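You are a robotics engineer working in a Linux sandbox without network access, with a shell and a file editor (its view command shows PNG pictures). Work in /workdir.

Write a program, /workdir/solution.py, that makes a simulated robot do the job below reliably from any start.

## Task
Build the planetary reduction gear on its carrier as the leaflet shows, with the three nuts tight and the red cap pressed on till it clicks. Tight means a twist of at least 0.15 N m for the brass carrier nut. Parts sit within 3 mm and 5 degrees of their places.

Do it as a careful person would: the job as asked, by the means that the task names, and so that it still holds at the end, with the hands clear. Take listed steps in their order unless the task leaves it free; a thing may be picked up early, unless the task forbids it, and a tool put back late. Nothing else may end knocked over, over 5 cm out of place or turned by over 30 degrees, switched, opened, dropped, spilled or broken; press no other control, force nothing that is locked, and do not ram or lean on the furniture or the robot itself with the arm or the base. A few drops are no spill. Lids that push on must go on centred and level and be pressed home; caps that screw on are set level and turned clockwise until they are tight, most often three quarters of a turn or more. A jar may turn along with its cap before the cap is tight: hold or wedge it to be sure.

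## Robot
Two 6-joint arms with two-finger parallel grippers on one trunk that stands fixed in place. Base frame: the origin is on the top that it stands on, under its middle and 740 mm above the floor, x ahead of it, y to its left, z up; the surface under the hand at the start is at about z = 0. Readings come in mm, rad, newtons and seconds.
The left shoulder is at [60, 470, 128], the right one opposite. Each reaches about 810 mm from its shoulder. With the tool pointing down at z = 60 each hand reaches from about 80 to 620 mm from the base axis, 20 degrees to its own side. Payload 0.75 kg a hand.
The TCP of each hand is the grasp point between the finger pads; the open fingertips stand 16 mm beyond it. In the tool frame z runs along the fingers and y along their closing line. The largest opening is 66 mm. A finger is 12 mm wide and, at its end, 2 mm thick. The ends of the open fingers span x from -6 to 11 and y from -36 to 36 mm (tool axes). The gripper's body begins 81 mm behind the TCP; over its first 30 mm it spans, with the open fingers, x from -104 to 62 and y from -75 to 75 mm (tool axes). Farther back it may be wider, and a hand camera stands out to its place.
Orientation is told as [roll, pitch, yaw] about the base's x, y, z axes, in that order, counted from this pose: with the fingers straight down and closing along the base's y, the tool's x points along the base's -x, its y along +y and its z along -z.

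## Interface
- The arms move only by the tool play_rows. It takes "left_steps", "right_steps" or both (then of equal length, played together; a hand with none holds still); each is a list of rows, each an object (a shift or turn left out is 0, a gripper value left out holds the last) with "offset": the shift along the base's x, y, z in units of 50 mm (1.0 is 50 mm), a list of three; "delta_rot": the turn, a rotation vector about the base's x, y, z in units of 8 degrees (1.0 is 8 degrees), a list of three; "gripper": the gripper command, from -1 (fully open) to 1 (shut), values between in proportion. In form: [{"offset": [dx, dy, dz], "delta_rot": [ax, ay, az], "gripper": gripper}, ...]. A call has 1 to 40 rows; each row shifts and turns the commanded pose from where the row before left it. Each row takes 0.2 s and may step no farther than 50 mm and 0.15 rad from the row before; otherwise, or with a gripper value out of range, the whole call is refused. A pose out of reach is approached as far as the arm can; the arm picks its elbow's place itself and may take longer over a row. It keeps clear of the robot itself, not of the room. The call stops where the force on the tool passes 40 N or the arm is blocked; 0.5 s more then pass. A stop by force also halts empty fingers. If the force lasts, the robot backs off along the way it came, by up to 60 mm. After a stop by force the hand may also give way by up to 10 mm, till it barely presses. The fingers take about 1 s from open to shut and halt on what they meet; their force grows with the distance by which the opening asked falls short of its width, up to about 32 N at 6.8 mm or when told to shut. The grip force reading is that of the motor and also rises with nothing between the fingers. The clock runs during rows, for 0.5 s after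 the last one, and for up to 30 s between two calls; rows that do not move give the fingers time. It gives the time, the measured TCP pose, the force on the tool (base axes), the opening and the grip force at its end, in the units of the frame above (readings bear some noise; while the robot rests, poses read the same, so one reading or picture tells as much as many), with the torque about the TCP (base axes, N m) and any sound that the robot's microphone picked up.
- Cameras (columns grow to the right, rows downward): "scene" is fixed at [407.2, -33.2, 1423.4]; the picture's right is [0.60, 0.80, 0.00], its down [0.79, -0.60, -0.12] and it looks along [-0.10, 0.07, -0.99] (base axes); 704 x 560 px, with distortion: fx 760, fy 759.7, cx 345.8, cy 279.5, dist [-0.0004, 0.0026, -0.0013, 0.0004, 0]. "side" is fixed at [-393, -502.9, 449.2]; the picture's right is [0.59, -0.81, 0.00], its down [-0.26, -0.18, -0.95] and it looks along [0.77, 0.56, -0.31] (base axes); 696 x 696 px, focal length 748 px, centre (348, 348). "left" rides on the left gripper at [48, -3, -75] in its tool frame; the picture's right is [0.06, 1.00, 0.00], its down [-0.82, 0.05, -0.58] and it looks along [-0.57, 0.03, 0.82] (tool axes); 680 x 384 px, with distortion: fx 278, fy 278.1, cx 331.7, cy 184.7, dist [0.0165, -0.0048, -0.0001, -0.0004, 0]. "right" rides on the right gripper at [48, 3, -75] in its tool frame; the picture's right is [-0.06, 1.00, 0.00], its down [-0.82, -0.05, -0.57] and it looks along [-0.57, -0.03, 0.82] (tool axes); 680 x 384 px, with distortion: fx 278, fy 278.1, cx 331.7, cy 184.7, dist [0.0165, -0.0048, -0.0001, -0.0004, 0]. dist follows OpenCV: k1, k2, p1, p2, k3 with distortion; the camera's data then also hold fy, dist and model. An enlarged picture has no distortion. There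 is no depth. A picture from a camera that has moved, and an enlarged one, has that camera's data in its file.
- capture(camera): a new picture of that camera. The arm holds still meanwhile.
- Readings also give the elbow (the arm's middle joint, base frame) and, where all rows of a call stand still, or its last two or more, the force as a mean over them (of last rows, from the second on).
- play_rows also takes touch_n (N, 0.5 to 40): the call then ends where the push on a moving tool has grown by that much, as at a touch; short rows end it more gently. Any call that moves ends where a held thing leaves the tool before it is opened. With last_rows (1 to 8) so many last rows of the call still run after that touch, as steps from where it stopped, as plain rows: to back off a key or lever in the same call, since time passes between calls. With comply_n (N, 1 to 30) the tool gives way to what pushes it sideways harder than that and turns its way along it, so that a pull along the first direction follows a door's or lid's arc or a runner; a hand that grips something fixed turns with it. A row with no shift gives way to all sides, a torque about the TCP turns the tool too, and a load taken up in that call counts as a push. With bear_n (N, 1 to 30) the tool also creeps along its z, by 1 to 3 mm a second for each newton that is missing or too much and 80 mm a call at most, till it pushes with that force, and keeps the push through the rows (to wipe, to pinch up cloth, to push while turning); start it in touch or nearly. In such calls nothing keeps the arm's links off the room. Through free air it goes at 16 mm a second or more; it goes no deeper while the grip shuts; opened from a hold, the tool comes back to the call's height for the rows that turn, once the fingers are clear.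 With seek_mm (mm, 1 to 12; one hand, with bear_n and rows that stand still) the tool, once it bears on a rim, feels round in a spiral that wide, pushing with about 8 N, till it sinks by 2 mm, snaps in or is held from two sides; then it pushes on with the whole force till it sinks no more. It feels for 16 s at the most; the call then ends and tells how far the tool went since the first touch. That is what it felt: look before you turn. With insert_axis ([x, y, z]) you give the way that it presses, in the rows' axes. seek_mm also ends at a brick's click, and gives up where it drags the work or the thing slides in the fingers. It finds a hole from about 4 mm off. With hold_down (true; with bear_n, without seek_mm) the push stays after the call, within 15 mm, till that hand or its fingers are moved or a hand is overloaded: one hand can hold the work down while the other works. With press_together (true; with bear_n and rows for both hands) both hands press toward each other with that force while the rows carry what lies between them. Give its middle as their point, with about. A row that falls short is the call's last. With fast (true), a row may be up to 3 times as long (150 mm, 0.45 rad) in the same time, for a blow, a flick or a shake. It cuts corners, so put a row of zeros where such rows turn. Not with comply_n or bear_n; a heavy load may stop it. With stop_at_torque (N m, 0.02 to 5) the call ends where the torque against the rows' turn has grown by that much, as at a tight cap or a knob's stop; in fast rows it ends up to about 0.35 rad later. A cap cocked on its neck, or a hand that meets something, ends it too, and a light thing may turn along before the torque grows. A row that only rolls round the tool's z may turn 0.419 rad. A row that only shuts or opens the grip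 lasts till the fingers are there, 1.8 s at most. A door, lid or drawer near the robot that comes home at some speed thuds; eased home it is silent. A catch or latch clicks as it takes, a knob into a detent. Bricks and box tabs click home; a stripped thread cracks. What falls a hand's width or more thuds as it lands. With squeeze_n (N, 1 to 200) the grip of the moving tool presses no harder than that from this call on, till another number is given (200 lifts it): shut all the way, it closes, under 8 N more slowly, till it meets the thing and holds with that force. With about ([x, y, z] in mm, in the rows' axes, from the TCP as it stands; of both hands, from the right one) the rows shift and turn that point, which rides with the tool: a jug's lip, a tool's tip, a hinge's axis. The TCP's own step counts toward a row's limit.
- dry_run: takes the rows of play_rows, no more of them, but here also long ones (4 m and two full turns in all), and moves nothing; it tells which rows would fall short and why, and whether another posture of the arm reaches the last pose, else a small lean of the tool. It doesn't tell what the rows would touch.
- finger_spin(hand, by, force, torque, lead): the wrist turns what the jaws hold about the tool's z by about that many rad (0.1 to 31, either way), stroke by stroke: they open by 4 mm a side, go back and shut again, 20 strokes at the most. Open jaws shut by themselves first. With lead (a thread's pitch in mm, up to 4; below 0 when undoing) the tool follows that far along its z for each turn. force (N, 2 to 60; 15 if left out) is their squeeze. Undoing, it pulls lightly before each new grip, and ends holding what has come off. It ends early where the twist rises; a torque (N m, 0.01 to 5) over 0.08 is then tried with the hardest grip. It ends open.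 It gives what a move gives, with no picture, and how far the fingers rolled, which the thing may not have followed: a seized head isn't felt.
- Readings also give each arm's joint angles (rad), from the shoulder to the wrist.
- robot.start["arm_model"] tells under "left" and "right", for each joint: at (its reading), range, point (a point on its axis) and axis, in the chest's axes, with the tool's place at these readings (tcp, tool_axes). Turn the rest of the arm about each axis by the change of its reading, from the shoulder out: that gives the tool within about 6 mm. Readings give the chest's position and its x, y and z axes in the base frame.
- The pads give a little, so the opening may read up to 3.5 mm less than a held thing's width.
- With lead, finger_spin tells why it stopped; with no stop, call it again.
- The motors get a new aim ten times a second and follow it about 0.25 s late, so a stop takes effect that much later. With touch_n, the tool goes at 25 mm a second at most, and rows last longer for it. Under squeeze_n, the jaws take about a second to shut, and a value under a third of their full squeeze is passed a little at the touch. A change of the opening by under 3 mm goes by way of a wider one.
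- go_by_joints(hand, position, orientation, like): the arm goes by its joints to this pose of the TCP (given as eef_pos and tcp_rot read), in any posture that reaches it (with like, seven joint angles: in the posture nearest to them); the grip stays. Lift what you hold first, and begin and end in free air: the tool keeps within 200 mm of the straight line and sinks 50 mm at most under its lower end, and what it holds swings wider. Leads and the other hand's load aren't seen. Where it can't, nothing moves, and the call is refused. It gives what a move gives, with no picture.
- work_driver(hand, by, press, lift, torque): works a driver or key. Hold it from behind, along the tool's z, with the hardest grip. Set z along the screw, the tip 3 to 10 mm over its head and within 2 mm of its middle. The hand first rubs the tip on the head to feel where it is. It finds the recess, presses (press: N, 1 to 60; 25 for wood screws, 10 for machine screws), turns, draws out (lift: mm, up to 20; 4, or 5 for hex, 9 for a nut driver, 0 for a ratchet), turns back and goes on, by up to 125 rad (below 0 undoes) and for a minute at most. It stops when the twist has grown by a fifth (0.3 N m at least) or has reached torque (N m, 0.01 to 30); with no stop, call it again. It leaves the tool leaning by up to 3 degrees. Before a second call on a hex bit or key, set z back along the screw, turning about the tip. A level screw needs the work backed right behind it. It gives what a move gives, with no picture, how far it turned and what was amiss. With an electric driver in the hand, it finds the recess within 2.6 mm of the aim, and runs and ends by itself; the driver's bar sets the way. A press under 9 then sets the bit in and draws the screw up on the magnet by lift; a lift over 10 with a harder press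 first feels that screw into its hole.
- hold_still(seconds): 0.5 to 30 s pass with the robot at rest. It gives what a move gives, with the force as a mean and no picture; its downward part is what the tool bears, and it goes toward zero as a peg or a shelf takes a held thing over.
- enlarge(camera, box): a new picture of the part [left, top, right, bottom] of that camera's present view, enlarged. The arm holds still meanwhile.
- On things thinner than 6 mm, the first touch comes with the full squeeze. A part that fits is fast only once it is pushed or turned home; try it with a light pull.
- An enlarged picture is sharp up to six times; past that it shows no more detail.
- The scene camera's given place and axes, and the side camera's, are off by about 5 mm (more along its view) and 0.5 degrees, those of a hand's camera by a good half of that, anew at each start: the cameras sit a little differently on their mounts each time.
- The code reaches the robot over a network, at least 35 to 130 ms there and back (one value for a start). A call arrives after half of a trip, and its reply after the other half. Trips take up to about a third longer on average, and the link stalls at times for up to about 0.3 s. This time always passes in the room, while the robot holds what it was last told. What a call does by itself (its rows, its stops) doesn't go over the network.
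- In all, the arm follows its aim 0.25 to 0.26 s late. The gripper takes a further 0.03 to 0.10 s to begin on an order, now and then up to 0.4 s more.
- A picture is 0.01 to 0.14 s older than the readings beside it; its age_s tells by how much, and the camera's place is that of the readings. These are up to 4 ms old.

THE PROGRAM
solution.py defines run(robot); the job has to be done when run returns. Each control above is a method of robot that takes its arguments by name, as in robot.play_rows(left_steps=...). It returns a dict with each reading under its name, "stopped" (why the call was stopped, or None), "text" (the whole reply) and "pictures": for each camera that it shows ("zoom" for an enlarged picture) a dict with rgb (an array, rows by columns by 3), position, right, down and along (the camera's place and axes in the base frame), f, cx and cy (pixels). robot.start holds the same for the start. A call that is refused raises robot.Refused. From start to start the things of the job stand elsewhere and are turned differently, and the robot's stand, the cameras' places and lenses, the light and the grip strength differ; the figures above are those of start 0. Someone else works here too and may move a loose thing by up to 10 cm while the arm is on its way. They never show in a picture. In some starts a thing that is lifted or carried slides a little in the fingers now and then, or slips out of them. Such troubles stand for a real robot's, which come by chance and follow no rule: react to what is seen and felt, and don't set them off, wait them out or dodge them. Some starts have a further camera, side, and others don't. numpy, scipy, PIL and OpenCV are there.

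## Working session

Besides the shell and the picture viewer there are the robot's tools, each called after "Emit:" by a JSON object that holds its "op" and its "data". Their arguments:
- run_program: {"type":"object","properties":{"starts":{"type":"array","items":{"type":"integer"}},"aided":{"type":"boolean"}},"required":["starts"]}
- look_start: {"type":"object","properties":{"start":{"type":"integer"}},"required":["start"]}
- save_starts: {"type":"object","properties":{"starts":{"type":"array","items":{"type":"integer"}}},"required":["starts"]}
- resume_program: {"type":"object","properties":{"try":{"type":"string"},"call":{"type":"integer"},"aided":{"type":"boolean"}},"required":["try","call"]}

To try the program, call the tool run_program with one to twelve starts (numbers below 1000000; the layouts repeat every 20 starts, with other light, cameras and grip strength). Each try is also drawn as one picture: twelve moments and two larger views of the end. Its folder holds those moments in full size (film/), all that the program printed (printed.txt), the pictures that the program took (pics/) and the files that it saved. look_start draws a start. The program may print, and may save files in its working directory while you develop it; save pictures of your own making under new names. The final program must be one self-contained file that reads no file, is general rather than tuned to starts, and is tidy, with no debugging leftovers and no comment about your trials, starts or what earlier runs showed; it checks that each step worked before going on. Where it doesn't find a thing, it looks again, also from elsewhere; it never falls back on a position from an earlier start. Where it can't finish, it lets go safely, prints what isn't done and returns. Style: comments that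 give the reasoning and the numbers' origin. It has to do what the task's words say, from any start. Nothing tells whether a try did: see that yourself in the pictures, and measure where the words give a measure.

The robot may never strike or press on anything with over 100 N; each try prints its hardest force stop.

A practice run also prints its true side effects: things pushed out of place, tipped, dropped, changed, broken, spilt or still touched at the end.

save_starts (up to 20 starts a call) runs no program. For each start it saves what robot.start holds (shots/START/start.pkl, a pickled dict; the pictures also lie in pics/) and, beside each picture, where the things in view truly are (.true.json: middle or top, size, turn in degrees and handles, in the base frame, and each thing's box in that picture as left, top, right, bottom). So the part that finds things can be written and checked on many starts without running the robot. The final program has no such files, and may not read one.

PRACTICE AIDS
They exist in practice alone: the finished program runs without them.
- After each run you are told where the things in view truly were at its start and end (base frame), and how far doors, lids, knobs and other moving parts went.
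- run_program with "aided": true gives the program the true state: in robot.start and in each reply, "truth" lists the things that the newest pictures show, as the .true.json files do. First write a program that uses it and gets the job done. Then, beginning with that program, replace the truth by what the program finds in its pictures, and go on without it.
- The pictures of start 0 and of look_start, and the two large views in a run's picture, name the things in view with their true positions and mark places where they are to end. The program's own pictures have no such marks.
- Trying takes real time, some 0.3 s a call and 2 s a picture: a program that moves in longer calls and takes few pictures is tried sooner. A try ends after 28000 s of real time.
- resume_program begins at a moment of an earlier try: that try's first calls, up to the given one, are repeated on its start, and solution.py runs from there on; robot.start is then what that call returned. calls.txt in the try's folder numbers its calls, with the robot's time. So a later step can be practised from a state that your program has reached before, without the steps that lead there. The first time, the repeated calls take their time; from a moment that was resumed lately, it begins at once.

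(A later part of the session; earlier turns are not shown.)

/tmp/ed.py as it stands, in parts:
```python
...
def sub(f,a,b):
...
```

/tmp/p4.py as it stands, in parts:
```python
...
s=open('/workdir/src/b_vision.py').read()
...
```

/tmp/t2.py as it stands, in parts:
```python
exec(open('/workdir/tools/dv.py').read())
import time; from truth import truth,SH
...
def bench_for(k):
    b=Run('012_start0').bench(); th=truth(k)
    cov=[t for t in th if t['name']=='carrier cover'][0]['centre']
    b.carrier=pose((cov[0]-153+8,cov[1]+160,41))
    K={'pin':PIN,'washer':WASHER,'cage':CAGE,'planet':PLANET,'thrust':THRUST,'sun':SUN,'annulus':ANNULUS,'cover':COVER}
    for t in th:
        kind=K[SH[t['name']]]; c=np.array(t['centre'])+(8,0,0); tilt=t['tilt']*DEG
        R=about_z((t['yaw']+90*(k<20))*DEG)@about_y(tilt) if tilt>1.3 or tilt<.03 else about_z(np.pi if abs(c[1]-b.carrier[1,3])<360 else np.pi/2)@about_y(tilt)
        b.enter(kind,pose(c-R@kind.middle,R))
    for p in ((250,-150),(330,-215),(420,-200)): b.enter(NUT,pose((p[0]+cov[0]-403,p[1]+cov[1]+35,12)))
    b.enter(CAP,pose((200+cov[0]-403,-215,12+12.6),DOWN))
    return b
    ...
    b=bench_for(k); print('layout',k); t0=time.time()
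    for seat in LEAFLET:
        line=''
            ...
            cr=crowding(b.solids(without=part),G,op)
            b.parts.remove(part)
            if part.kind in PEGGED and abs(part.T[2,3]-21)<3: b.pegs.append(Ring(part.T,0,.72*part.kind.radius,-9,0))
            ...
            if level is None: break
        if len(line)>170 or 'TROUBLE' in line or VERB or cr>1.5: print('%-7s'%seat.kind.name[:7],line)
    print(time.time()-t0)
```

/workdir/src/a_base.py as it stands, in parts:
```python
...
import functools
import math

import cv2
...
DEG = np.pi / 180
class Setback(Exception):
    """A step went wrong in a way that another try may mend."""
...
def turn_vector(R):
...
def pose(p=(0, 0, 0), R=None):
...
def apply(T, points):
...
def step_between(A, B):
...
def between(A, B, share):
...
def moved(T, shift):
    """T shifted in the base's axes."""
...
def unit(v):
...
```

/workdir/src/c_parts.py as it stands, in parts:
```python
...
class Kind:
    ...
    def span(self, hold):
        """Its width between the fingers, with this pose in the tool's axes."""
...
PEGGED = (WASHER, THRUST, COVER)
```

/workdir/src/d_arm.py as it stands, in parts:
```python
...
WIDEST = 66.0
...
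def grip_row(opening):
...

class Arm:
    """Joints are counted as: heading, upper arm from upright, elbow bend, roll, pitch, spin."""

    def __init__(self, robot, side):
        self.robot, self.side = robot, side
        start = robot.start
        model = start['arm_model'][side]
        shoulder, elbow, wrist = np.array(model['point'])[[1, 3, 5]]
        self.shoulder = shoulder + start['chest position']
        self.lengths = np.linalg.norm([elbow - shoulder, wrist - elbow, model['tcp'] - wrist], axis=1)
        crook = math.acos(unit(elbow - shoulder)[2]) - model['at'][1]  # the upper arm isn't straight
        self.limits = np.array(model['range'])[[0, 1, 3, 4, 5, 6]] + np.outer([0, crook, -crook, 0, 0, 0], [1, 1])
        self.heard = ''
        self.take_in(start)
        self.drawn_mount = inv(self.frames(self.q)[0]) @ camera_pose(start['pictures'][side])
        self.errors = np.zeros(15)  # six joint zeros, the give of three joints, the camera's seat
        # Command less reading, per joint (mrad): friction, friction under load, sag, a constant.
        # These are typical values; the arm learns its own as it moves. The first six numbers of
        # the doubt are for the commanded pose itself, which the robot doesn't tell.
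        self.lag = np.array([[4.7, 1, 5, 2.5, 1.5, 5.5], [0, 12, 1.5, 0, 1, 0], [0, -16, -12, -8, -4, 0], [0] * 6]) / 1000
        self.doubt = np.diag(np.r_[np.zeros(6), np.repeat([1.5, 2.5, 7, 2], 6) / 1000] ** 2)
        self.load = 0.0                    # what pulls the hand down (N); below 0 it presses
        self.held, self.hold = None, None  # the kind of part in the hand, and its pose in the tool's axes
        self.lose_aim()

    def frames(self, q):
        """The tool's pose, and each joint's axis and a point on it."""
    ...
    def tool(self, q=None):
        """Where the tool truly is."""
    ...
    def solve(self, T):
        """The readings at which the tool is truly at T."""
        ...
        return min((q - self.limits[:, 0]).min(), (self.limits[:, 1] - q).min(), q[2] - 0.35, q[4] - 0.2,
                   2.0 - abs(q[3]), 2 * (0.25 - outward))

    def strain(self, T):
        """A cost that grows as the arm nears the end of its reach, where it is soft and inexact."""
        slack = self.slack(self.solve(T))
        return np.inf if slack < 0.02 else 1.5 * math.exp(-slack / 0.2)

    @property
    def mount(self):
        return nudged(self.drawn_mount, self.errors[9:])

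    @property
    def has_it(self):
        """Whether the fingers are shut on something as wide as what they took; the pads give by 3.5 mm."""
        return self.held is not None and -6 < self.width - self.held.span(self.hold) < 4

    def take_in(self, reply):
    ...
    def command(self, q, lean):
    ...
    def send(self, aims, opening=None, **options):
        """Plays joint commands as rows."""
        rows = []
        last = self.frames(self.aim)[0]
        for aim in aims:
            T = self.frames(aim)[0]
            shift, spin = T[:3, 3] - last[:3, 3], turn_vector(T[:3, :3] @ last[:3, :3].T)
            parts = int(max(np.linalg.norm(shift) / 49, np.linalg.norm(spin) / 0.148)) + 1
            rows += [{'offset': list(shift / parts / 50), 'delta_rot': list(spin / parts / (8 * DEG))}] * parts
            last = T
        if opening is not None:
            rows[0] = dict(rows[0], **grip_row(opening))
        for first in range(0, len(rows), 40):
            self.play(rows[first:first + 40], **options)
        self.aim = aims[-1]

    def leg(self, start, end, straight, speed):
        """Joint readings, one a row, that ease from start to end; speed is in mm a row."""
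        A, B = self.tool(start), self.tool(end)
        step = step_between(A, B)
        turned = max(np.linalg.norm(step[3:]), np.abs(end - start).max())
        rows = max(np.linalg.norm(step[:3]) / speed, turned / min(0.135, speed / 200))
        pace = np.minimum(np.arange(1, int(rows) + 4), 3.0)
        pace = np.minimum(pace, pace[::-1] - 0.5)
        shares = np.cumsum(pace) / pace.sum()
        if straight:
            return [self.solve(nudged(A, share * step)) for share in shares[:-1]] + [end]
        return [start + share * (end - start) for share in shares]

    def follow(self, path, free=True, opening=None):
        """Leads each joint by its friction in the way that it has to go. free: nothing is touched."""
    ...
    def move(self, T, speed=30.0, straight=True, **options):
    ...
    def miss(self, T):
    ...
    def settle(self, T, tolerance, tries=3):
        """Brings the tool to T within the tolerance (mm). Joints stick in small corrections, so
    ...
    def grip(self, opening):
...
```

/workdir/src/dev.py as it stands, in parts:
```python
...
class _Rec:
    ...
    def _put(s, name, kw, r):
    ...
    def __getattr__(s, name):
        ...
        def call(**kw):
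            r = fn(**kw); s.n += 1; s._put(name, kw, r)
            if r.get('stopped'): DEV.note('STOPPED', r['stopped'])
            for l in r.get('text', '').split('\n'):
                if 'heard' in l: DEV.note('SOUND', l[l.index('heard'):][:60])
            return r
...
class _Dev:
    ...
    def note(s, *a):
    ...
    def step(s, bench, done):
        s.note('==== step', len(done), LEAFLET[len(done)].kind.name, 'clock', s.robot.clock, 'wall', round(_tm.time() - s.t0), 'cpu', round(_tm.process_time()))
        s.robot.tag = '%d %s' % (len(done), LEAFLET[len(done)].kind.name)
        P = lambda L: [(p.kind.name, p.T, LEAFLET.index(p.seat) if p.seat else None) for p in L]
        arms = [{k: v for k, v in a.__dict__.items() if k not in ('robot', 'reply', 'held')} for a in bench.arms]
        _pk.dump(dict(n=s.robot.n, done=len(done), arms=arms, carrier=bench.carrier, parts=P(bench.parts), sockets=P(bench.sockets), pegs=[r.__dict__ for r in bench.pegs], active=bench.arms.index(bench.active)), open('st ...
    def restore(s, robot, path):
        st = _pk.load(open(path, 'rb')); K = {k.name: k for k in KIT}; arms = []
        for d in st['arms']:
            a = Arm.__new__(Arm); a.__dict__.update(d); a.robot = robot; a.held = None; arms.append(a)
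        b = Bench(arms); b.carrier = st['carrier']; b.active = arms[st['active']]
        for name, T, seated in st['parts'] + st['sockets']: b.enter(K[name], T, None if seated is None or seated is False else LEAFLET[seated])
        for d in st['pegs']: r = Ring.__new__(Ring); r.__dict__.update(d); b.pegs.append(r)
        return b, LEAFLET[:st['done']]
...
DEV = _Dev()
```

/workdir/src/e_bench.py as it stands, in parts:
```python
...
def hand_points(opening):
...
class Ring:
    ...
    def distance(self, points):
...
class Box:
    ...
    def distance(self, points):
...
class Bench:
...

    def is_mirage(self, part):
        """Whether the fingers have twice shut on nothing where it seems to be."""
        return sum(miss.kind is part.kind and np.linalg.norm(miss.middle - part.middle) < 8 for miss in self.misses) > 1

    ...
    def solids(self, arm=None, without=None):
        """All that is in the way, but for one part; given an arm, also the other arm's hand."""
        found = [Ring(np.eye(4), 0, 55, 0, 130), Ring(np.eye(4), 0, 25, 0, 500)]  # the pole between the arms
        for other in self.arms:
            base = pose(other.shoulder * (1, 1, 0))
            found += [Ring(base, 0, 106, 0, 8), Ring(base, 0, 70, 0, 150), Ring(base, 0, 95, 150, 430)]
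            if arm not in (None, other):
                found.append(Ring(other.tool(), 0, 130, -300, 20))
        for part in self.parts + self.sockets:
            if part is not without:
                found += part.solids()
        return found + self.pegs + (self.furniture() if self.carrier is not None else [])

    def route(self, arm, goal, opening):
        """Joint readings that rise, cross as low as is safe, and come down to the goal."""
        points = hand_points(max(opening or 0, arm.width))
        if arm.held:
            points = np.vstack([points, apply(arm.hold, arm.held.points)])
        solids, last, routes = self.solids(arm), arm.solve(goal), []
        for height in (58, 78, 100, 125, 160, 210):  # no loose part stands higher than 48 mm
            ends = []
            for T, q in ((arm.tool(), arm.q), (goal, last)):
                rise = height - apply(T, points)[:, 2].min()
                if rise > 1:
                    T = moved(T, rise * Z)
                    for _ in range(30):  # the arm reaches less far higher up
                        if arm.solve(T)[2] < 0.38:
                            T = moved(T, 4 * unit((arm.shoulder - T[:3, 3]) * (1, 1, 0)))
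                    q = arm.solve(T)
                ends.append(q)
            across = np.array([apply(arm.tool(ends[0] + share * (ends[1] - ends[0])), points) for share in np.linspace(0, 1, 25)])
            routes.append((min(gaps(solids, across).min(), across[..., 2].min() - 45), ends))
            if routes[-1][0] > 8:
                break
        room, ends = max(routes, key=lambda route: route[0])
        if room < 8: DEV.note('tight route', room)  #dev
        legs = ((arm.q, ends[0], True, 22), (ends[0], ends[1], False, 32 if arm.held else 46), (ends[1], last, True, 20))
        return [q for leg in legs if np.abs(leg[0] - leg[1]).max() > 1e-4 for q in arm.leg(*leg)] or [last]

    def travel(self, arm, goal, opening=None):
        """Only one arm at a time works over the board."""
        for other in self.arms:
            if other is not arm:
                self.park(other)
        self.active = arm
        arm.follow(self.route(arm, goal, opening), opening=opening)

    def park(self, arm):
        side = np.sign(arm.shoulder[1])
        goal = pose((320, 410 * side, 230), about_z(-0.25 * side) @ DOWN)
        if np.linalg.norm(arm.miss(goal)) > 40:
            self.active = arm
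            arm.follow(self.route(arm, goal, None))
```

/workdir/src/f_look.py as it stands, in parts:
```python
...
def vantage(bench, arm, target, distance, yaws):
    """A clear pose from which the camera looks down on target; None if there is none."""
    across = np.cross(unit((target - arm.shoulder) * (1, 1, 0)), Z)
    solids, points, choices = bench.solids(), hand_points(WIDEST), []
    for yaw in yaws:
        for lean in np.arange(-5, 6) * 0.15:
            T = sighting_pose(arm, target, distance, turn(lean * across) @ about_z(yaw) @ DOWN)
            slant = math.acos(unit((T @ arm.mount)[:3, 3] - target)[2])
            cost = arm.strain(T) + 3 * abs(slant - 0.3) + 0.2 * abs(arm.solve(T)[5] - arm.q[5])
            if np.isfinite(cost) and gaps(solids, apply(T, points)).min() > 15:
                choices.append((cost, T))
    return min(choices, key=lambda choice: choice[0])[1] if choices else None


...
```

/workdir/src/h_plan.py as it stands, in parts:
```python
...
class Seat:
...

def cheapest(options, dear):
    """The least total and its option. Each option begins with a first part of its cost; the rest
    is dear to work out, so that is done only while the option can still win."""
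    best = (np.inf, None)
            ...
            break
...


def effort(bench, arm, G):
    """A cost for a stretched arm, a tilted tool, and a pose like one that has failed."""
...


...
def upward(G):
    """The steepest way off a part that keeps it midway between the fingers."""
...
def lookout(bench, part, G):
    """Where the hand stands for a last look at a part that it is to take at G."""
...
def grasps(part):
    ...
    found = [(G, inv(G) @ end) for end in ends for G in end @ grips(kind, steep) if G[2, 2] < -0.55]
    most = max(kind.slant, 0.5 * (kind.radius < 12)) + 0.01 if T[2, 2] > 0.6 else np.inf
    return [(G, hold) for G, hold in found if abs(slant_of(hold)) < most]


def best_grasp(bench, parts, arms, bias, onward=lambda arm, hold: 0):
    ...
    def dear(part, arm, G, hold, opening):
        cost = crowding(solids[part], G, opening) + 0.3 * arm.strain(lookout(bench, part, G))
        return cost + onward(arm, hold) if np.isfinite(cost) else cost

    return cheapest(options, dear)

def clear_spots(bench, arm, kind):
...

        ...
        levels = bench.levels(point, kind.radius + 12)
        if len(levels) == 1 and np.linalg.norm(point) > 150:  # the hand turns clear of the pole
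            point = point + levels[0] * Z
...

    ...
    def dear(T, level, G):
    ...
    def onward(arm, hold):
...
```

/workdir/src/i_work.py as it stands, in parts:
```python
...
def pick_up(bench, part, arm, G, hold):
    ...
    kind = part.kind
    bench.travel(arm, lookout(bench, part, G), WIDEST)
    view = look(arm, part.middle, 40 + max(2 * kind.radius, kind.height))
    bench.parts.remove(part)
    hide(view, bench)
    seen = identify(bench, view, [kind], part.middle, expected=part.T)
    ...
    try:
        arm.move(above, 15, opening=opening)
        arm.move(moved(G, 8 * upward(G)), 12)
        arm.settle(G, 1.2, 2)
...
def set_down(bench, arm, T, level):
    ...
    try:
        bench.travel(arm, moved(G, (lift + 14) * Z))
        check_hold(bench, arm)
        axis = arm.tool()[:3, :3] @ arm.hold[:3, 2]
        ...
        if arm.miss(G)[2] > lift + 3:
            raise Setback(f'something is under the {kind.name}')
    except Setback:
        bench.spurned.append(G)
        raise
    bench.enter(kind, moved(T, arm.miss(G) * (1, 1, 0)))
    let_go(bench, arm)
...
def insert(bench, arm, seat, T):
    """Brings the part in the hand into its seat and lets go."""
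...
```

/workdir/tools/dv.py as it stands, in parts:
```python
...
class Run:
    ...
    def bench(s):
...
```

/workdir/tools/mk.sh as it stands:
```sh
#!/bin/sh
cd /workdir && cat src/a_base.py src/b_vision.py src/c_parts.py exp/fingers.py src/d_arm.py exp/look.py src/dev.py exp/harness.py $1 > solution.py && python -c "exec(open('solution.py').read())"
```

```bash
cd /workdir; cat > /tmp/p8.py <<'EOF'
import sys; sys.path.insert(0,'/workdir/tools')
from ed import *
sub('d_arm.py','''class Arm:
''','''def move_row(A, B, parts=1):
    """One of so many equal rows that lead from pose A to pose B."""
    return {'offset': list((B[:3, 3] - A[:3, 3]) / parts / 50),
            'delta_rot': list(turn_vector(B[:3, :3] @ A[:3, :3].T) / parts / (8 * DEG))}


class Arm:
''')
between('d_arm.py','    def strain(self, T):','    @property\n    def mount','''    def near_base(self, point):
        return math.hypot(*(point - self.shoulder)[:2]) < 240

    def strain(self, T):
        """A cost that grows as the arm nears the end of its reach, where it is soft and inexact, or its own base."""
        q = self.solve(T)
        slack = self.slack(q)
        if self.near_base(T[:3, 3]):
            room = self.shunned.distance(apply(self.frames(q)[0], hand_points(WIDEST))).min()
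            slack = min(slack, (room + 10) / 50)
        return np.inf if slack < 0.02 else 1.5 * math.exp(-slack / 0.2)

''')
sub('d_arm.py','''        self.heard = ''
''','''        # The robot keeps the hand out of this space, give or take 10 mm, as dry runs tell.
        self.shunned = Ring(pose(self.shoulder * (1, 1, 0)), 0, 117, -50, 75)
        self.heard = ''
''')
between('d_arm.py','''        rows = []
        last = self.frames(self.aim)[0]''','''        if opening is not None:
            rows[0]''','''        poses, rows = [self.frames(aim)[0] for aim in (self.aim, *aims)], []
        for A, B in zip(poses, poses[1:]):
            step = step_between(A, B)
            parts = int(max(np.linalg.norm(step[:3]) / 49, np.linalg.norm(step[3:]) / 0.148)) + 1
            rows += [move_row(A, B, parts)] * parts
''')
sub('d_arm.py','''    def leg(self, start''','''    def would_follow(self, path):
        """Asks the robot whether it would go through these joint readings."""
        poses = [self.frames(aim)[0] for aim in (self.aim, *(self.command(q, np.zeros(6)) for q in path))]
        rows = [dict(move_row(A, B), **grip_row(WIDEST)) for A, B in zip(poses, poses[1:])]
        try:
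            return 'fall short' not in self.robot.dry_run(**{self.side + '_steps': rows})['text']
        except self.robot.Refused:
            return False

    def leg(self, start''')
sub('e_bench.py','Ring(base, 0, 95, 150, 430)]','Ring(base, 0, 60, 150, 430)]')
sub('e_bench.py','''        solids, last, routes = self.solids(arm), arm.solve(goal), []
''','''        berth = Ring(pose(arm.shoulder * (1, 1, 0)), 0, 130, 0, 85)  # well outside what the robot shuns
        solids, last, routes = self.solids(arm) + [berth], arm.solve(goal), []
''')
between('e_bench.py','    def travel(self','    def park(','''    def permits(self, arm, goal, *onward):
        """Whether the robot lets the arm go to a goal, and on from there, with 5 mm to spare."""
        if not arm.near_base(goal[:3, 3]):
            return True
        inward = 5 * unit((arm.shoulder - goal[:3, 3]) * (1, 1, 0))
        path = self.route(arm, moved(goal, inward), WIDEST)[::-4][::-1]
        return arm.would_follow(path + [arm.solve(moved(T, inward)) for T in onward])

    def travel(self, arm, goal, opening=None):
        """Only one arm at a time works over the board."""
        for other in self.arms:
            if other is not arm:
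                self.park(other)
        self.active = arm
        try:
            arm.follow(self.route(arm, goal, opening), opening=opening)
        except Shortfall:  # it has gone round its base, and ended somewhat off
            arm.follow(self.route(arm, goal, opening), opening=opening)

''')
sub('f_look.py','''    return min(choices, key=lambda choice: choice[0])[1] if choices else None
''','''    return next((T for _, T in sorted(choices, key=lambda choice: choice[0]) if bench.permits(arm, T)), None)
''')
between('h_plan.py','def cheapest(','def effort(','''def cheapest(options, dear, allowed=lambda *option: True):
    """The least total and its option. Each option begins with a first part of its cost; the rest
    is dear to work out, so that is done only while the option can still win."""
    queue = [(option[0], k, False) for k, option in enumerate(options) if np.isfinite(option[0])]
    heapq.heapify(queue)
    while queue and np.isfinite(queue[0][0]):
        cost, k, complete = heapq.heappop(queue)
        if not complete:
            heapq.heappush(queue, (cost + dear(*options[k][1:]), k, True))
        elif allowed(*options[k][1:]):
            return cost, options[k][1:]
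    return np.inf, None


''')
sub('a_base.py','import math\n','import heapq\nimport math\n')
sub('h_plan.py','''        return cost + onward(arm, hold) if np.isfinite(cost) else cost

    return cheapest(options, dear)''','''        return cost + onward(arm, hold) if np.isfinite(cost) else cost

    return cheapest(options, dear, lambda part, arm, G, *_: bench.permits(arm, lookout(bench, part, G), G))''')
sub('h_plan.py','''    most = max(kind.slant, 0.5 * (kind.radius < 12)) + 0.01 if T[2, 2] > 0.6 else np.inf
''','''    # A small, tall part can be taken at a greater slant than it is fitted with, and be set down first.
    most = np.inf if T[2, 2] < 0.6 else 1.0 if kind.radius < 30 and kind.height > 10 else kind.slant + 0.01
''')
sub('h_plan.py','''        if len(levels) == 1 and np.linalg.norm(point) > 150:  # the hand turns clear of the pole''',
'''        # The hand has to turn clear of the pole and of the arms' bases.
        if len(levels) == 1 and np.linalg.norm(point) > 150 and not any(other.near_base(point) for other in bench.arms):''')
sub('i_work.py','''    bench.travel(arm, lookout(bench, part, G), WIDEST)
''','''    with bench.trying(G):
        bench.travel(arm, lookout(bench, part, G), WIDEST)
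''')
between('i_work.py','''    try:
        arm.move(above, 15''','''    bench.parts.remove(part)
    if kind in PEGGED''','''    with bench.trying(G):
        arm.move(above, 15, opening=opening)
        arm.move(moved(G, 8 * upward(G)), 12)
        arm.settle(G, 1.2, 2)
        arm.grip(0)
        DEV.note('  shut', arm.width, arm.miss(G))  #dev
        if arm.width < 3:
            bench.misses.append(part)
        if not -6 < arm.width - kind.span(hold) < 4:
            raise Setback(f'the fingers did not close on the {kind.name}')
''')
sub('i_work.py','''    try:
        bench.travel(arm, moved(G, (lift + 14) * Z))''','''    with bench.trying(G):
        bench.travel(arm, moved(G, (lift + 14) * Z))''')
sub('i_work.py','''            raise Setback(f'something is under the {kind.name}')
    except Setback:
        bench.spurned.append(G)
        raise
''','''            raise Setback(f'something is under the {kind.name}')
''')
sub('e_bench.py','''    def is_mirage(self''','''    @contextlib.contextmanager
    def trying(self, G):
        """After a setback, later plans shy away from this pose of the tool."""
        try:
            yield
        except Setback:
            self.spurned.append(G)
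            raise

    def is_mirage(self''')
sub('dev.py',"if k not in ('robot', 'reply', 'held')}","if k not in ('robot', 'reply', 'held', 'shunned')}")
sub('dev.py',"a.held = None; arms.append(a)","a.held = None; a.shunned = Ring(pose(a.shoulder * (1, 1, 0)), 0, 117, -50, 75); arms.append(a)")
sub('dev.py',"r = fn(**kw); s.n += 1; s._put(name, kw, r)","""r = fn(**kw); s.n += 1; s._put(name, kw, r)
            if name == 'dry_run': DEV.note('  dry', r['text'][:150] if 'short' in r['text'] else 'ok')""")
EOF
python /tmp/p8.py; tools/build.sh
sed -i 's/^    cov=\[t for/    Arm.would_follow=lambda s,p: True\n&/' /tmp/t2.py; sed -i "s/if len(line)>170 or/if (len(line)>170 and seat.kind is not CAP) or near or/; s/            b.parts.remove(part)/            b.parts.remove(part); near=near or arm.near_base(part.middle)/; s/        line=''/        line=''; near=False/; s/^    for seat in LEAFLET:/    for seat in LEAFLET[:16]:/" /tmp/t2.py
(python /tmp/t2.py 2 5 14 > /tmp/o1.txt 2>&1 &) ; python /tmp/t2.py 12 16 3 | cut -c1-330; sleep 8; cut -c1-330 /tmp/o1.txt
```

```text
2303 solution.py
layout 12
cage     | l [228 358  20] t0 b0 cr0.1 st0.2 -> SEAT t0 cr0.4 st0.0 (1.7s)
planet   | l [206 455  18] t31 b18 cr0.4 st0.4 -> SEAT t18 cr0.3 st0.1 (1.0s)
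29.53412175178528
layout 16
cage     | l [168 363   8] t18 b-18 cr3.3 st1.0 -> SEAT t18 cr0.5 st0.0 (0.8s)
planet   | l [215 425  20] t8 b9 cr0.2 st0.1 -> SEAT t8 cr0.4 st0.0 (2.0s)
29.227941036224365
layout 3
cage     | l [288 413  20] t0 b0 cr0.1 st0.1 -> SEAT t0 cr0.5 st0.0 (2.5s)
planet   | l [258 508  17] t12 b18 cr0.1 st0.1 -> SEAT t18 cr0.3 st0.0 (1.4s)
planet   | l [228 377  18] t39 b18 cr1.2 st0.5 -> SEAT t18 cr0.2 st0.0 (0.8s)
31.569649934768677
```

```bash
cd /workdir; cat /tmp/o1.txt | tail -80; wc -l src/*.py solution.py; ls runs | tail -20
```

```text
layout 2
planet   | l [285 509  16] t10 b18 cr0.2 st0.1 -> SEAT t17 cr0.3 st0.2 (1.1s)
planet   | l [210 461   8] t0 b0 cr1.0 st0.2 -> SEAT t0 cr0.8 st0.0 (0.8s)
50.377684354782104
layout 5
cage     | l [223 482  20] t0 b0 cr0.1 st0.2 -> SEAT t0 cr0.5 st0.0 (1.7s)
cage     | l [200 447  20] t8 b9 cr0.2 st0.1 -> SEAT t8 cr0.4 st0.0 (1.6s)
27.231913089752197
layout 14
pin      | l [199 305  18] t0 b0 cr0.0 st0.2 -> SEAT t0 cr0.0 st0.0 (1.6s)
cage     | l [259 492  20] t0 b0 cr0.1 st0.1 -> SEAT t0 cr0.5 st0.0 (2.4s)
cage     | l [218  79   8] t8 b9 cr2.2 st0.0 -> SEAT t8 cr0.4 st0.0 (2.1s)
planet   | l [212 438   8] t8 b9 cr1.5 st0.1 -> SEAT t8 cr0.4 st0.0 (0.6s)
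32.50398778915405
   113 src/a_base.py
   318 src/b_vision.py
   108 src/c_parts.py
   283 src/d_arm.py
    61 src/dev.py
   224 src/e_bench.py
   169 src/f_look.py
   293 src/g_find.py
   240 src/h_plan.py
   364 src/i_work.py
   130 src/j_job.py
  2303 solution.py
  4606 total
008_start44
008_start64
009_start24
009_start4
009_start44
009_start64
010_start24
010_start4
010_start44
010_start64
011_start24
012_start0
012_start19
012_start3
012_start9
013_start0
013_start13
013_start17
013_start4
014_start2
```

```bash
cd /workdir; python -m pyflakes solution.py 2>&1 | head -20; cat src/a_base.py src/c_parts.py src/d_arm.py
```

```text
python3.13: No module named pyflakes
import contextlib
import functools
import heapq
import math

import cv2
import numpy as np
from scipy.spatial.transform import Rotation

cv2.setNumThreads(1)
X, Y, Z = np.eye(3)
DEG = np.pi / 180


class Setback(Exception):
    """A step went wrong in a way that another try may mend."""


class Shortfall(Setback):
    """The robot cut a move short to keep clear of itself."""


class Trouble(Exception):
    """Something that the program can't get past."""


# --------------------------------------------------------------------------------------------
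# Poses: 4 x 4 matrices, mm and rad
# --------------------------------------------------------------------------------------------

def turn(vector):
    return cv2.Rodrigues(np.asarray(vector, float))[0]


def about_z(a):
    c, s = math.cos(a), math.sin(a)
    return np.array([[c, -s, 0], [s, c, 0], [0, 0, 1]])


def about_y(a):
    c, s = math.cos(a), math.sin(a)
    return np.array([[c, 0, s], [0, 1, 0], [-s, 0, c]])


def turn_vector(R):
    return Rotation.from_matrix(R).as_rotvec()


def pose(p=(0, 0, 0), R=None):
    T = np.eye(4)
    T[:3, 3] = p
    if R is not None:
        T[:3, :3] = R
    return T


def inv(T):
    return pose(-T[:3, :3].T @ T[:3, 3], T[:3, :3].T)


def apply(T, points):
    return np.asarray(points, float) @ T[:3, :3].T + T[:3, 3]


def nudged(T, step):
    """T shifted and turned by six numbers in its own axes."""
    return T @ pose(step[:3], turn(step[3:]))


def step_between(A, B):
    D = inv(A) @ B
    return np.r_[D[:3, 3], turn_vector(D[:3, :3])]


def carried(T):
    """Takes a small step of a frame to the step of a frame that rides on it at T."""
    back = T[:3, :3].T
    return np.block([[back, back @ np.cross(np.eye(3), T[:3, 3]).T], [np.zeros((3, 3)), back]])


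def between(A, B, share):
    return nudged(A, share * step_between(A, B))


def moved(T, shift):
    """T shifted in the base's axes."""
    return pose(T[:3, 3] + shift, T[:3, :3])


def unit(v):
    return np.asarray(v, float) / max(np.linalg.norm(v), 1e-9)


def wrap(a, period=2 * np.pi):
    return (a + period / 2) % period - period / 2


def polar(radius, angle, z=0.0):
    return np.array([radius * np.cos(angle), radius * np.sin(angle), z])


def circle(radius, z):
    return np.array([polar(radius, a, z) for a in np.linspace(0, 2 * np.pi, 12 + int(radius / 2), endpoint=False)])


def heading(v):
    return float(np.arctan2(v[1], v[0]))


def align(a, b):
    """The smallest turn that takes direction a to direction b."""
    axis = np.cross(a, b)
    return turn(unit(axis) * np.arctan2(np.linalg.norm(axis), np.dot(a, b)))


# --------------------------------------------------------------------------------------------
# The kit. Sizes are measured in close-ups. Each part has z along its axis, from its underside.
# --------------------------------------------------------------------------------------------

SIDE = (np.pi / 2, np.pi / 2)  # an edge that shows only with the outer wall
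BOARD_TOP, PEG_TOP, DISC_TOP = 12.0, 21.0, 41.0
ORBIT = 40.5                   # pins and studs stand on this circle: module 2.25, 20 + 16 teeth
PINS = [polar(ORBIT, k * 120 * DEG) for k in range(3)]
STUDS = [polar(ORBIT, (60 + k * 120) * DEG) for k in range(3)]


def carrier_shape():
    """z counts from the top of the disc."""
    shape = Shape().ring(65.74, 0).ring(65.74, -13.56, weight=0.3).solid(65.74, -13.56, 0)
    shape.tube(6.93, 0, 48.33, 1.13, foot=False)
    for pin, stud in zip(PINS, STUDS):
        shape.ring(6.58, 0, pin)
        shape.rod(7.45, 0, 19.57, stud).ring(7.45, 19.57, stud).solid(7.45, 0, 19.57, stud)
        shape.rod(3.94, 19.57, 41.47, stud).ring(3.02, 42.39, stud).solid(3.94, 19.57, 41.47, stud)
    corners = [(1, 1), (-1, 1), (-1, -1), (1, -1)]
    for (a, b), (c, d) in zip(corners, corners[1:] + corners[:1]):
        shape.line((59.66 * a, 59.66 * b, -19.68), (59.66 * c, 59.66 * d, -19.68), 40)
        shape.ring(4.64, -19.68, (52.11 * a, 52.11 * b))
    return shape


def planet_shape():
    shape = Shape().teeth(16, 16, [(15.0, 1.75), (17.95, 1.0), (19.7, 0.35)])
    shape.ring(10.19, 16, slopes=(0, -0.8)).ring(9.7, 0.5, weight=0.5, slopes=(-1.57, -1.57))
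    return shape.solid(17, 0, 15.5, holes=[(0, 0, 9.7)])


def sun_shape():
    shape = Shape().teeth(20, 16, [(19.5, 1.77), (22.0, 1.13), (24.25, 0.45)])
    return shape.tube(14, 16, 34.2, 1.2, bore=7.5, bore_bevel=1.2, foot=False).solid(21.5, 0, 15.5, holes=[(0, 0, 7.5)])


def annulus_shape():
    shape = Shape().teeth(52, 19, [(61.37, 2.17), (58.71, 1.19), (56.63, 0.72)])
    return shape.ring(65.56, 19).ring(65.7, 0, weight=0.3, slopes=SIDE).solid(65.5, 0, 18.7, holes=[(0, 0, 58.5)])


def cover_shape():
    shape = Shape().ring(53.2, 9).ring(53.4, 0.4, weight=0.5, slopes=SIDE).ring(20.1, 18.2).ring(15.43, 18.2)
    for pin, stud in zip(PINS, STUDS):
        shape.ring(7.5, 9, pin, 2).ring(5.64, 9, stud, 2)
    holes = [(0, 0, 15)] + [(*at[:2], 7) for at in PINS] + [(*at[:2], 5.1) for at in STUDS]
    return shape.solid(53.2, 0.4, 9, holes=holes).solid(20.1, 9, 18, holes=holes[:1])


def nut_shape():
    """Fingers bear fully on it along its y, which runs through two of the corners that show."""
    shape = Shape()
    for k in range(6):
        a, b = (30 + k * 60) * DEG, (90 + k * 60) * DEG
        wall, last = polar(1, a + 30 * DEG), polar(1, a - 30 * DEG)
        shape.line(polar(10.2, a, 20), polar(10.2, b, 20), 8, (Z, Z))
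        shape.line(polar(10.95, a, 19.4), polar(10.95, b, 19.4), 8, (wall, wall), 0.5)
        shape.line(polar(10.95, a, 2), polar(10.95, a, 19.4), 10, (last, wall), 0.6)
    shape.ring(4.93, 20, slopes=(0, 0)).ring(11.4, 1.6, weight=0.6, slopes=(0, 1.57))
    shape.ring(11.0, 0, slopes=(np.pi, np.pi)).ring(5.5, 0, slopes=(np.pi, np.pi))
    return shape.solid(9.5, 2, 19.9, holes=[(0, 0, 4.3)]).solid(11, 0.1, 1.6, holes=[(0, 0, 4.3)])


def cap_shape():
    shape = Shape().ring(11.5, 11.9, slopes=(0, np.pi / 2)).ring(11.5, 8.7, weight=0.5, slopes=SIDE)
    shape.ring(11.5, 0.7, slopes=(np.pi / 2, np.pi)).ring(7.5, 0, slopes=(np.pi, np.pi))
    return shape.rod(11.5, 0.7, 11.9).solid(11.5, 0.7, 11.9)


class Kind:
    """rings: its body as (inner radius, outer radius, bottom, top).
    hold: the width that the fingers take, how high their tips are then, and how far (rad) they
    may slant across the part when it is fitted.
    turns: how many teeth or sides it has, 0 if it is round.
    weight: in N, where it is enough to bend the arm."""

    def __init__(self, name, shape, rings, hold, turns=0, reversible=True, weight=0.0):
        self.name, self.shape, self.rings = name, shape, rings
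        self.width, self.hold_height, self.slant = hold
        self.turns, self.reversible, self.weight = turns, reversible, weight
        self.radius, self.height = max(ring[1] for ring in rings), max(ring[3] for ring in rings)
        self.middle = self.height / 2 * Z
        self.points = np.vstack([circle(outer, z) for _, outer, z0, z1 in rings for z in (z0, z1)])

    def span(self, hold):
        """Its width between the fingers, with this pose in the tool's axes."""
        return self.height if abs(hold[1, 2]) > 0.7 else self.width


CARRIER = carrier_shape()
PIN = Kind('pin', Shape().tube(6, 0, 36, 1.5), [(0, 6, 0, 36)], (12, 23, 0.5))
WASHER = Kind('washer', Shape().tube(13.5, 0, 3, 0.8, bore=6.55, bore_bevel=0.8), [(6.5, 13.5, 0, 3)], (27, -1.2, 0.5))
THRUST = Kind('thrust ring', Shape().tube(17.5, 0, 3, 0.8, bore=7.55, bore_bevel=0.8), [(7.5, 17.5, 0, 3)], (35, -1.2, 0.5))
CAGE = Kind('cage', Shape().tube(9.17, 0, 16.1, 0.6, bore=6.5, bore_bevel=0.6), [(6.5, 9.2, 0, 16.1)], (18.4, 7, 0.5))
SUN = Kind('sun', sun_shape(), [(7.5, 24.5, 0, 16), (7.5, 14, 16, 34.2)], (28, 21, 0.5), 20, False, 1.7)
PLANET = Kind('planet', planet_shape(), [(9.7, 20, 0, 16)], (39.6, 7, 0.33), 16, True, 0.9)
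ANNULUS = Kind('annulus', annulus_shape(), [(56.5, 65.7, 0, 19)], (9.2, 6, 0.17), 52, True, 4.3)
COVER = Kind('cover', cover_shape(), [(15, 53.5, 0, 9), (15, 20.5, 9, 18.2)], (41, 11.5, 0.5), 3, False, 5.5)
NUT = Kind('nut', nut_shape(), [(4, 11.2, 0, 20)], (20, 10, 0), 6, False)
CAP = Kind('cap', cap_shape(), [(0, 11.5, 0, 12.6)], (23, 4, 0.33), 0, False)
# The board has three empty wooden sockets, and pegs that lift the flat parts.
SOCKET = Kind('socket', Shape().ring(12, 10).ring(6.7, 10).ring(12, 0, weight=0.5, slopes=SIDE).solid(12, 0, 10, holes=[(0, 0, 6.7)]),
              [(6.7, 12, 0, 10)], (24, 5, 0))
KIT = {ANNULUS: 1, COVER: 1, SUN: 1, PLANET: 3, THRUST: 1, WASHER: 3, NUT: 3, CAP: 1, CAGE: 3, PIN: 3, SOCKET: 3}
PEGGED = (WASHER, THRUST, COVER)


# --------------------------------------------------------------------------------------------
# An arm: its true pose from its readings, and moves that allow for its soft, sticky joints
# --------------------------------------------------------------------------------------------

DOWN = np.diag([-1.0, 1.0, -1.0])  # the tool's axes at roll = pitch = yaw = 0
TIP = np.array([3.4, 0.0, 16.0])   # the middle between the fingertips, in the tool's axes
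WIDEST = 66.0
STIFFNESS = np.array([60, 200, 170, 20, 35, 10])  # N m per rad, from the joints' give under load


def grip_row(opening):
    return {'gripper': float(np.clip(1 - 2 * opening / WIDEST, -1, 1))}


def move_row(A, B, parts=1):
    """One of so many equal rows that lead from pose A to pose B."""
    return {'offset': list((B[:3, 3] - A[:3, 3]) / parts / 50),
            'delta_rot': list(turn_vector(B[:3, :3] @ A[:3, :3].T) / parts / (8 * DEG))}


class Arm:
    """Joints are counted as: heading, upper arm from upright, elbow bend, roll, pitch, spin."""

    def __init__(self, robot, side):
        self.robot, self.side = robot, side
        start = robot.start
        model = start['arm_model'][side]
        shoulder, elbow, wrist = np.array(model['point'])[[1, 3, 5]]
        self.shoulder = shoulder + start['chest position']
        self.lengths = np.linalg.norm([elbow - shoulder, wrist - elbow, model['tcp'] - wrist], axis=1)
        crook = math.acos(unit(elbow - shoulder)[2]) - model['at'][1]  # the upper arm isn't straight
        self.limits = np.array(model['range'])[[0, 1, 3, 4, 5, 6]] + np.outer([0, crook, -crook, 0, 0, 0], [1, 1])
        # The robot keeps the hand out of this space, give or take 10 mm, as dry runs tell.
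        self.shunned = Ring(pose(self.shoulder * (1, 1, 0)), 0, 117, -50, 75)
        self.heard = ''
        self.take_in(start)
        self.drawn_mount = inv(self.frames(self.q)[0]) @ camera_pose(start['pictures'][side])
        self.errors = np.zeros(15)  # six joint zeros, the give of three joints, the camera's seat
        # Command less reading, per joint (mrad): friction, friction under load, sag, a constant.
        # These are typical values; the arm learns its own as it moves. The first six numbers of
        # the doubt are for the commanded pose itself, which the robot doesn't tell.
        self.lag = np.array([[4.7, 1, 5, 2.5, 1.5, 5.5], [0, 12, 1.5, 0, 1, 0], [0, -16, -12, -8, -4, 0], [0] * 6]) / 1000
        self.doubt = np.diag(np.r_[np.zeros(6), np.repeat([1.5, 2.5, 7, 2], 6) / 1000] ** 2)
        self.load = 0.0                    # what pulls the hand down (N); below 0 it presses
        self.held, self.hold = None, None  # the kind of part in the hand, and its pose in the tool's axes
        self.lose_aim()

    def frames(self, q):
        """The tool's pose, and each joint's axis and a point on it."""
        waist = about_z(q[0])
        upper = waist @ about_y(q[1])
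        fore = upper @ about_y(q[2])
        rolled = fore @ about_z(q[3])
        tool = rolled @ about_y(q[4]) @ about_z(q[5])
        elbow = self.shoulder + self.lengths[0] * upper[:, 2]
        wrist = elbow + self.lengths[1] * fore[:, 2]
        return (pose(wrist + self.lengths[2] * tool[:, 2], tool),
                np.array([Z, waist[:, 1], waist[:, 1], fore[:, 2], rolled[:, 1], tool[:, 2]]),
                np.array([self.shoulder, self.shoulder, elbow, wrist, wrist, wrist]))

    def angles(self, T):
        """The joints, elbow up, that put the tool at T or stretch toward it."""
        a, b, c = self.lengths
        x, y, z = T[:3, 3] - c * T[:3, 2] - self.shoulder
        out = math.hypot(x, y)
        bend = math.acos(min(1.0, max(-1.0, (out * out + z * z - a * a - b * b) / (2 * a * b))))
        upper = math.atan2(out, z) - math.atan2(b * math.sin(bend), a + b * math.cos(bend))
        W = (about_z(math.atan2(y, x)) @ about_y(upper + bend)).T @ T[:3, :3]
        return np.array([math.atan2(y, x), upper, bend, math.atan2(W[1, 2], W[0, 2]),
                         math.acos(min(1.0, max(-1.0, W[2, 2]))), math.atan2(W[2, 1], -W[2, 0])])

    def weights(self, q):
        """The arm's own weight on each joint, as a share of about the most that it gets."""
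        fore = math.sin(q[1] + q[2])
        hand = fore * math.cos(q[4]) + math.cos(q[1] + q[2]) * math.sin(q[4]) * math.cos(q[3])
        return np.array([0, 0.55 * math.sin(q[1]) + 0.55 * fore + 0.15 * hand, fore + 0.3 * hand,
                         -fore * math.sin(q[4]) * math.sin(q[3]),
                         math.cos(q[1] + q[2]) * math.sin(q[4]) + fore * math.cos(q[4]) * math.cos(q[3]), 0])

    def true_angles(self, q):
        give = np.zeros(6)
        give[[1, 2, 4]] = self.errors[6:9]
        return q + self.errors[:6] + give * self.weights(q)

    def tool(self, q=None):
        """Where the tool truly is."""
        return self.frames(self.true_angles(self.q if q is None else q))[0]

    def solve(self, T):
        """The readings at which the tool is truly at T."""
        true = q = self.angles(T)
        for _ in range(3):
            q = q + true - self.true_angles(q)
        return q

    def slack(self, q):
        """How far (rad) q keeps from the joints' ends, from a straight elbow or wrist, and from
        poking the elbow out to the side, where a wall may be."""
        outward = np.sign(self.shoulder[1]) * math.sin(q[0]) * math.sin(q[1])
        return min((q - self.limits[:, 0]).min(), (self.limits[:, 1] - q).min(), q[2] - 0.35, q[4] - 0.2,
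                   2.0 - abs(q[3]), 2 * (0.25 - outward))

    def near_base(self, point):
        return math.hypot(*(point - self.shoulder)[:2]) < 240

    def strain(self, T):
        """A cost that grows as the arm nears the end of its reach, where it is soft and inexact, or its own base."""
        q = self.solve(T)
        slack = self.slack(q)
        if self.near_base(T[:3, 3]):
            room = self.shunned.distance(apply(self.frames(q)[0], hand_points(WIDEST))).min()
            slack = min(slack, (room + 10) / 50)
        return np.inf if slack < 0.02 else 1.5 * math.exp(-slack / 0.2)

    @property
    def mount(self):
        return nudged(self.drawn_mount, self.errors[9:])

    @property
    def has_it(self):
        """Whether the fingers are shut on something as wide as what they took; the pads give by 3.5 mm."""
        return self.held is not None and -6 < self.width - self.held.span(self.hold) < 4

    def take_in(self, reply):
        self.reply = reply
        R = Rotation.from_euler('xyz', reply[self.side + '_tcp_rot']).as_matrix() @ DOWN
        self.q = self.angles(pose(reply[self.side + '_eef_pos'], R))
        self.width = reply[self.side + '_grip_width']
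        self.heard += str(reply.get('heard', ''))

    def rates(self, q):
        """How the tool moves, in its own axes, with each joint."""
        T, axes, points = self.frames(q)
        return np.vstack([(np.cross(axes, T[:3, 3] - points) @ T[:3, :3]).T, (axes @ T[:3, :3]).T])

    def causes(self, q, lean):
        weights = self.weights(q)
        return np.array([lean, lean * np.abs(weights), weights, np.ones(6)])

    def command(self, q, lean):
        aim = q + (self.lag * self.causes(q, lean)).sum(0)
        if self.load:
            T, axes, points = self.frames(q)
            aim += self.load * np.cross(axes, T[:3, 3] - points)[:, 2] / 1000 / STIFFNESS
        return aim

    def learn(self, slid):
        """A Kalman step from the joints that slid to rest in free air."""
        T = self.frames(self.aim)[0]
        joints = np.linalg.inv(self.rates(self.aim))
        joints[:, :3] = joints[:, :3] @ T[:3, :3].T
        H = np.hstack([-joints] + [np.diag(row) for row in self.causes(self.q, self.lean)])[slid]
        # The motors' aim wanders by some mrad in the tool's turn, far less in its place.
        noise = (joints * np.repeat([0.3, 0.0035], 3) ** 2) @ joints.T + 0.0012 ** 2 * np.eye(6)
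        noise, surprise = noise[np.ix_(slid, slid)], (self.aim - self.command(self.q, self.lean))[slid]
        self.unsure(0.15, 0.0005)
        excess = surprise @ np.linalg.solve(H @ self.doubt @ H.T + noise, surprise) / 40
        if excess > 1:  # something was touched, or the command has jumped: that isn't friction
            self.unsure(3 * math.sqrt(excess), 0.01 * math.sqrt(excess))
            DEV.note('  surprise', excess, surprise * 1000)  #dev
        gain = self.doubt @ H.T @ np.linalg.inv(H @ self.doubt @ H.T + noise)
        change = gain @ surprise
        self.doubt -= gain @ H @ self.doubt
        self.lag += change[6:].reshape(4, 6)
        self.aim = self.angles(pose(T[:3, 3] + change[:3], T[:3, :3] @ turn(change[3:6])))

    def unsure(self, shift, angle):
        self.doubt[:6, :6] += np.diag(np.repeat([shift, angle], 3) ** 2)

    def bear(self, load):
        self.unsure(0.4 * abs(load - self.load), 0)
        self.load = load

    def lose_aim(self):
        """The robot has set its command by itself, to about where the arm is."""
        self.lean = np.zeros(6)
        self.aim = self.command(self.q, self.lean)
        self.unsure(8, 0.02)

    def play(self, rows, **options):
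        try:
            self.take_in(self.robot.play_rows(**{self.side + '_steps': rows}, **options))
        except self.robot.Refused as refusal:
            raise Setback(f'a move was refused: {refusal}') from refusal
        if self.reply['stopped']:
            self.lose_aim()
            raise Setback(self.reply['stopped'])
        if 'out of reach' in self.reply['text']:
            self.lose_aim()
            self.unsure(15, 0.05)
            raise Shortfall(f'the {self.side} arm fell short')

    def send(self, aims, opening=None, **options):
        """Plays joint commands as rows."""
        poses, rows = [self.frames(aim)[0] for aim in (self.aim, *aims)], []
        for A, B in zip(poses, poses[1:]):
            step = step_between(A, B)
            parts = int(max(np.linalg.norm(step[:3]) / 49, np.linalg.norm(step[3:]) / 0.148)) + 1
            rows += [move_row(A, B, parts)] * parts
        if opening is not None:
            rows[0] = dict(rows[0], **grip_row(opening))
        for first in range(0, len(rows), 40):
            self.play(rows[first:first + 40], **options)
        self.aim = aims[-1]

    def would_follow(self, path):
        """Asks the robot whether it would go through these joint readings."""
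        poses = [self.frames(aim)[0] for aim in (self.aim, *(self.command(q, np.zeros(6)) for q in path))]
        rows = [dict(move_row(A, B), **grip_row(WIDEST)) for A, B in zip(poses, poses[1:])]
        try:
            return 'fall short' not in self.robot.dry_run(**{self.side + '_steps': rows})['text']
        except self.robot.Refused:
            return False

    def leg(self, start, end, straight, speed):
        """Joint readings, one a row, that ease from start to end; speed is in mm a row."""
        A, B = self.tool(start), self.tool(end)
        step = step_between(A, B)
        turned = max(np.linalg.norm(step[3:]), np.abs(end - start).max())
        rows = max(np.linalg.norm(step[:3]) / speed, turned / min(0.135, speed / 200))
        pace = np.minimum(np.arange(1, int(rows) + 4), 3.0)
        pace = np.minimum(pace, pace[::-1] - 0.5)
        shares = np.cumsum(pace) / pace.sum()
        if straight:
            return [self.solve(nudged(A, share * step)) for share in shares[:-1]] + [end]
        return [start + share * (end - start) for share in shares]

    def follow(self, path, free=True, opening=None):
        """Leads each joint by its friction in the way that it has to go. free: nothing is touched."""
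        aims, last, run = [], self.q, np.zeros(6)
        for q in path:
            step = q - last
            lean = np.where(np.abs(step) > 1e-5, np.sign(step), self.lean)
            run = np.where(lean == self.lean, run, 0) + np.abs(step)
            self.lean, last = lean, q
            aims.append(self.command(q, lean))
        self.send(aims + aims[-1:], opening)
        if free:
            self.learn(run > 0.008)

    def move(self, T, speed=30.0, straight=True, **options):
        self.follow(self.leg(self.q, self.solve(T), straight, speed), **options)

    def miss(self, T):
        return self.tool()[:3, 3] - T[:3, 3]

    def settle(self, T, tolerance, tries=3):
        """Brings the tool to T within the tolerance (mm). Joints stick in small corrections, so
        each new try takes a run-up from above and from one side."""
        self.move(T, 8)
        run_up = self.solve(moved(T, 6 * Z + 4 * unit(np.cross(Z, T[:3, 3] - self.shoulder))))
        for _ in range(tries):
            DEV.note('  settle', self.miss(T))  #dev
            if np.linalg.norm(self.miss(T) * (1, 1, 0.4)) < tolerance:
                return
            self.follow(self.leg(self.q, run_up, True, 8)[1:] + self.leg(run_up, self.solve(T), True, 8))
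        DEV.note('  settle', self.miss(T), 'gave up')  #dev
        if np.linalg.norm(self.miss(T) * (1, 1, 0.5)) > 3.5:
            raise Setback('the hand did not get to its place')

    def relax(self):
        """Takes away any push that the hand has on what it touches."""
        self.bear(0)
        self.follow([self.q], free=False)

    def grip(self, opening):
        self.send([self.aim], opening)

    def roll(self, angle, opening, **options):
        """Sets the fingers, then turns the last joint alone, as fast as it may go."""
        count = int(abs(angle) / 0.41) + 1
        row = {'delta_rot': list(self.frames(self.aim)[0][:3, 2] * angle / count / (8 * DEG))}
        self.play([grip_row(opening)] + [row] * count, **options)
        self.aim = self.aim + (0, 0, 0, 0, 0, angle)
        self.lean[5] = np.sign(angle)

    def twist(self, angle, **options):
        """Turns the tool slowly about the middle of its pads, where they bear evenly."""
        T = self.frames(self.aim)[0] @ pose(TIP)
        angles = np.linspace(0, angle, int(angle / 0.1) + 2)
        self.send([self.angles(T @ pose(R=about_z(a)) @ pose(-TIP)) for a in (*angles[1:], angle, angle)], **options)
```

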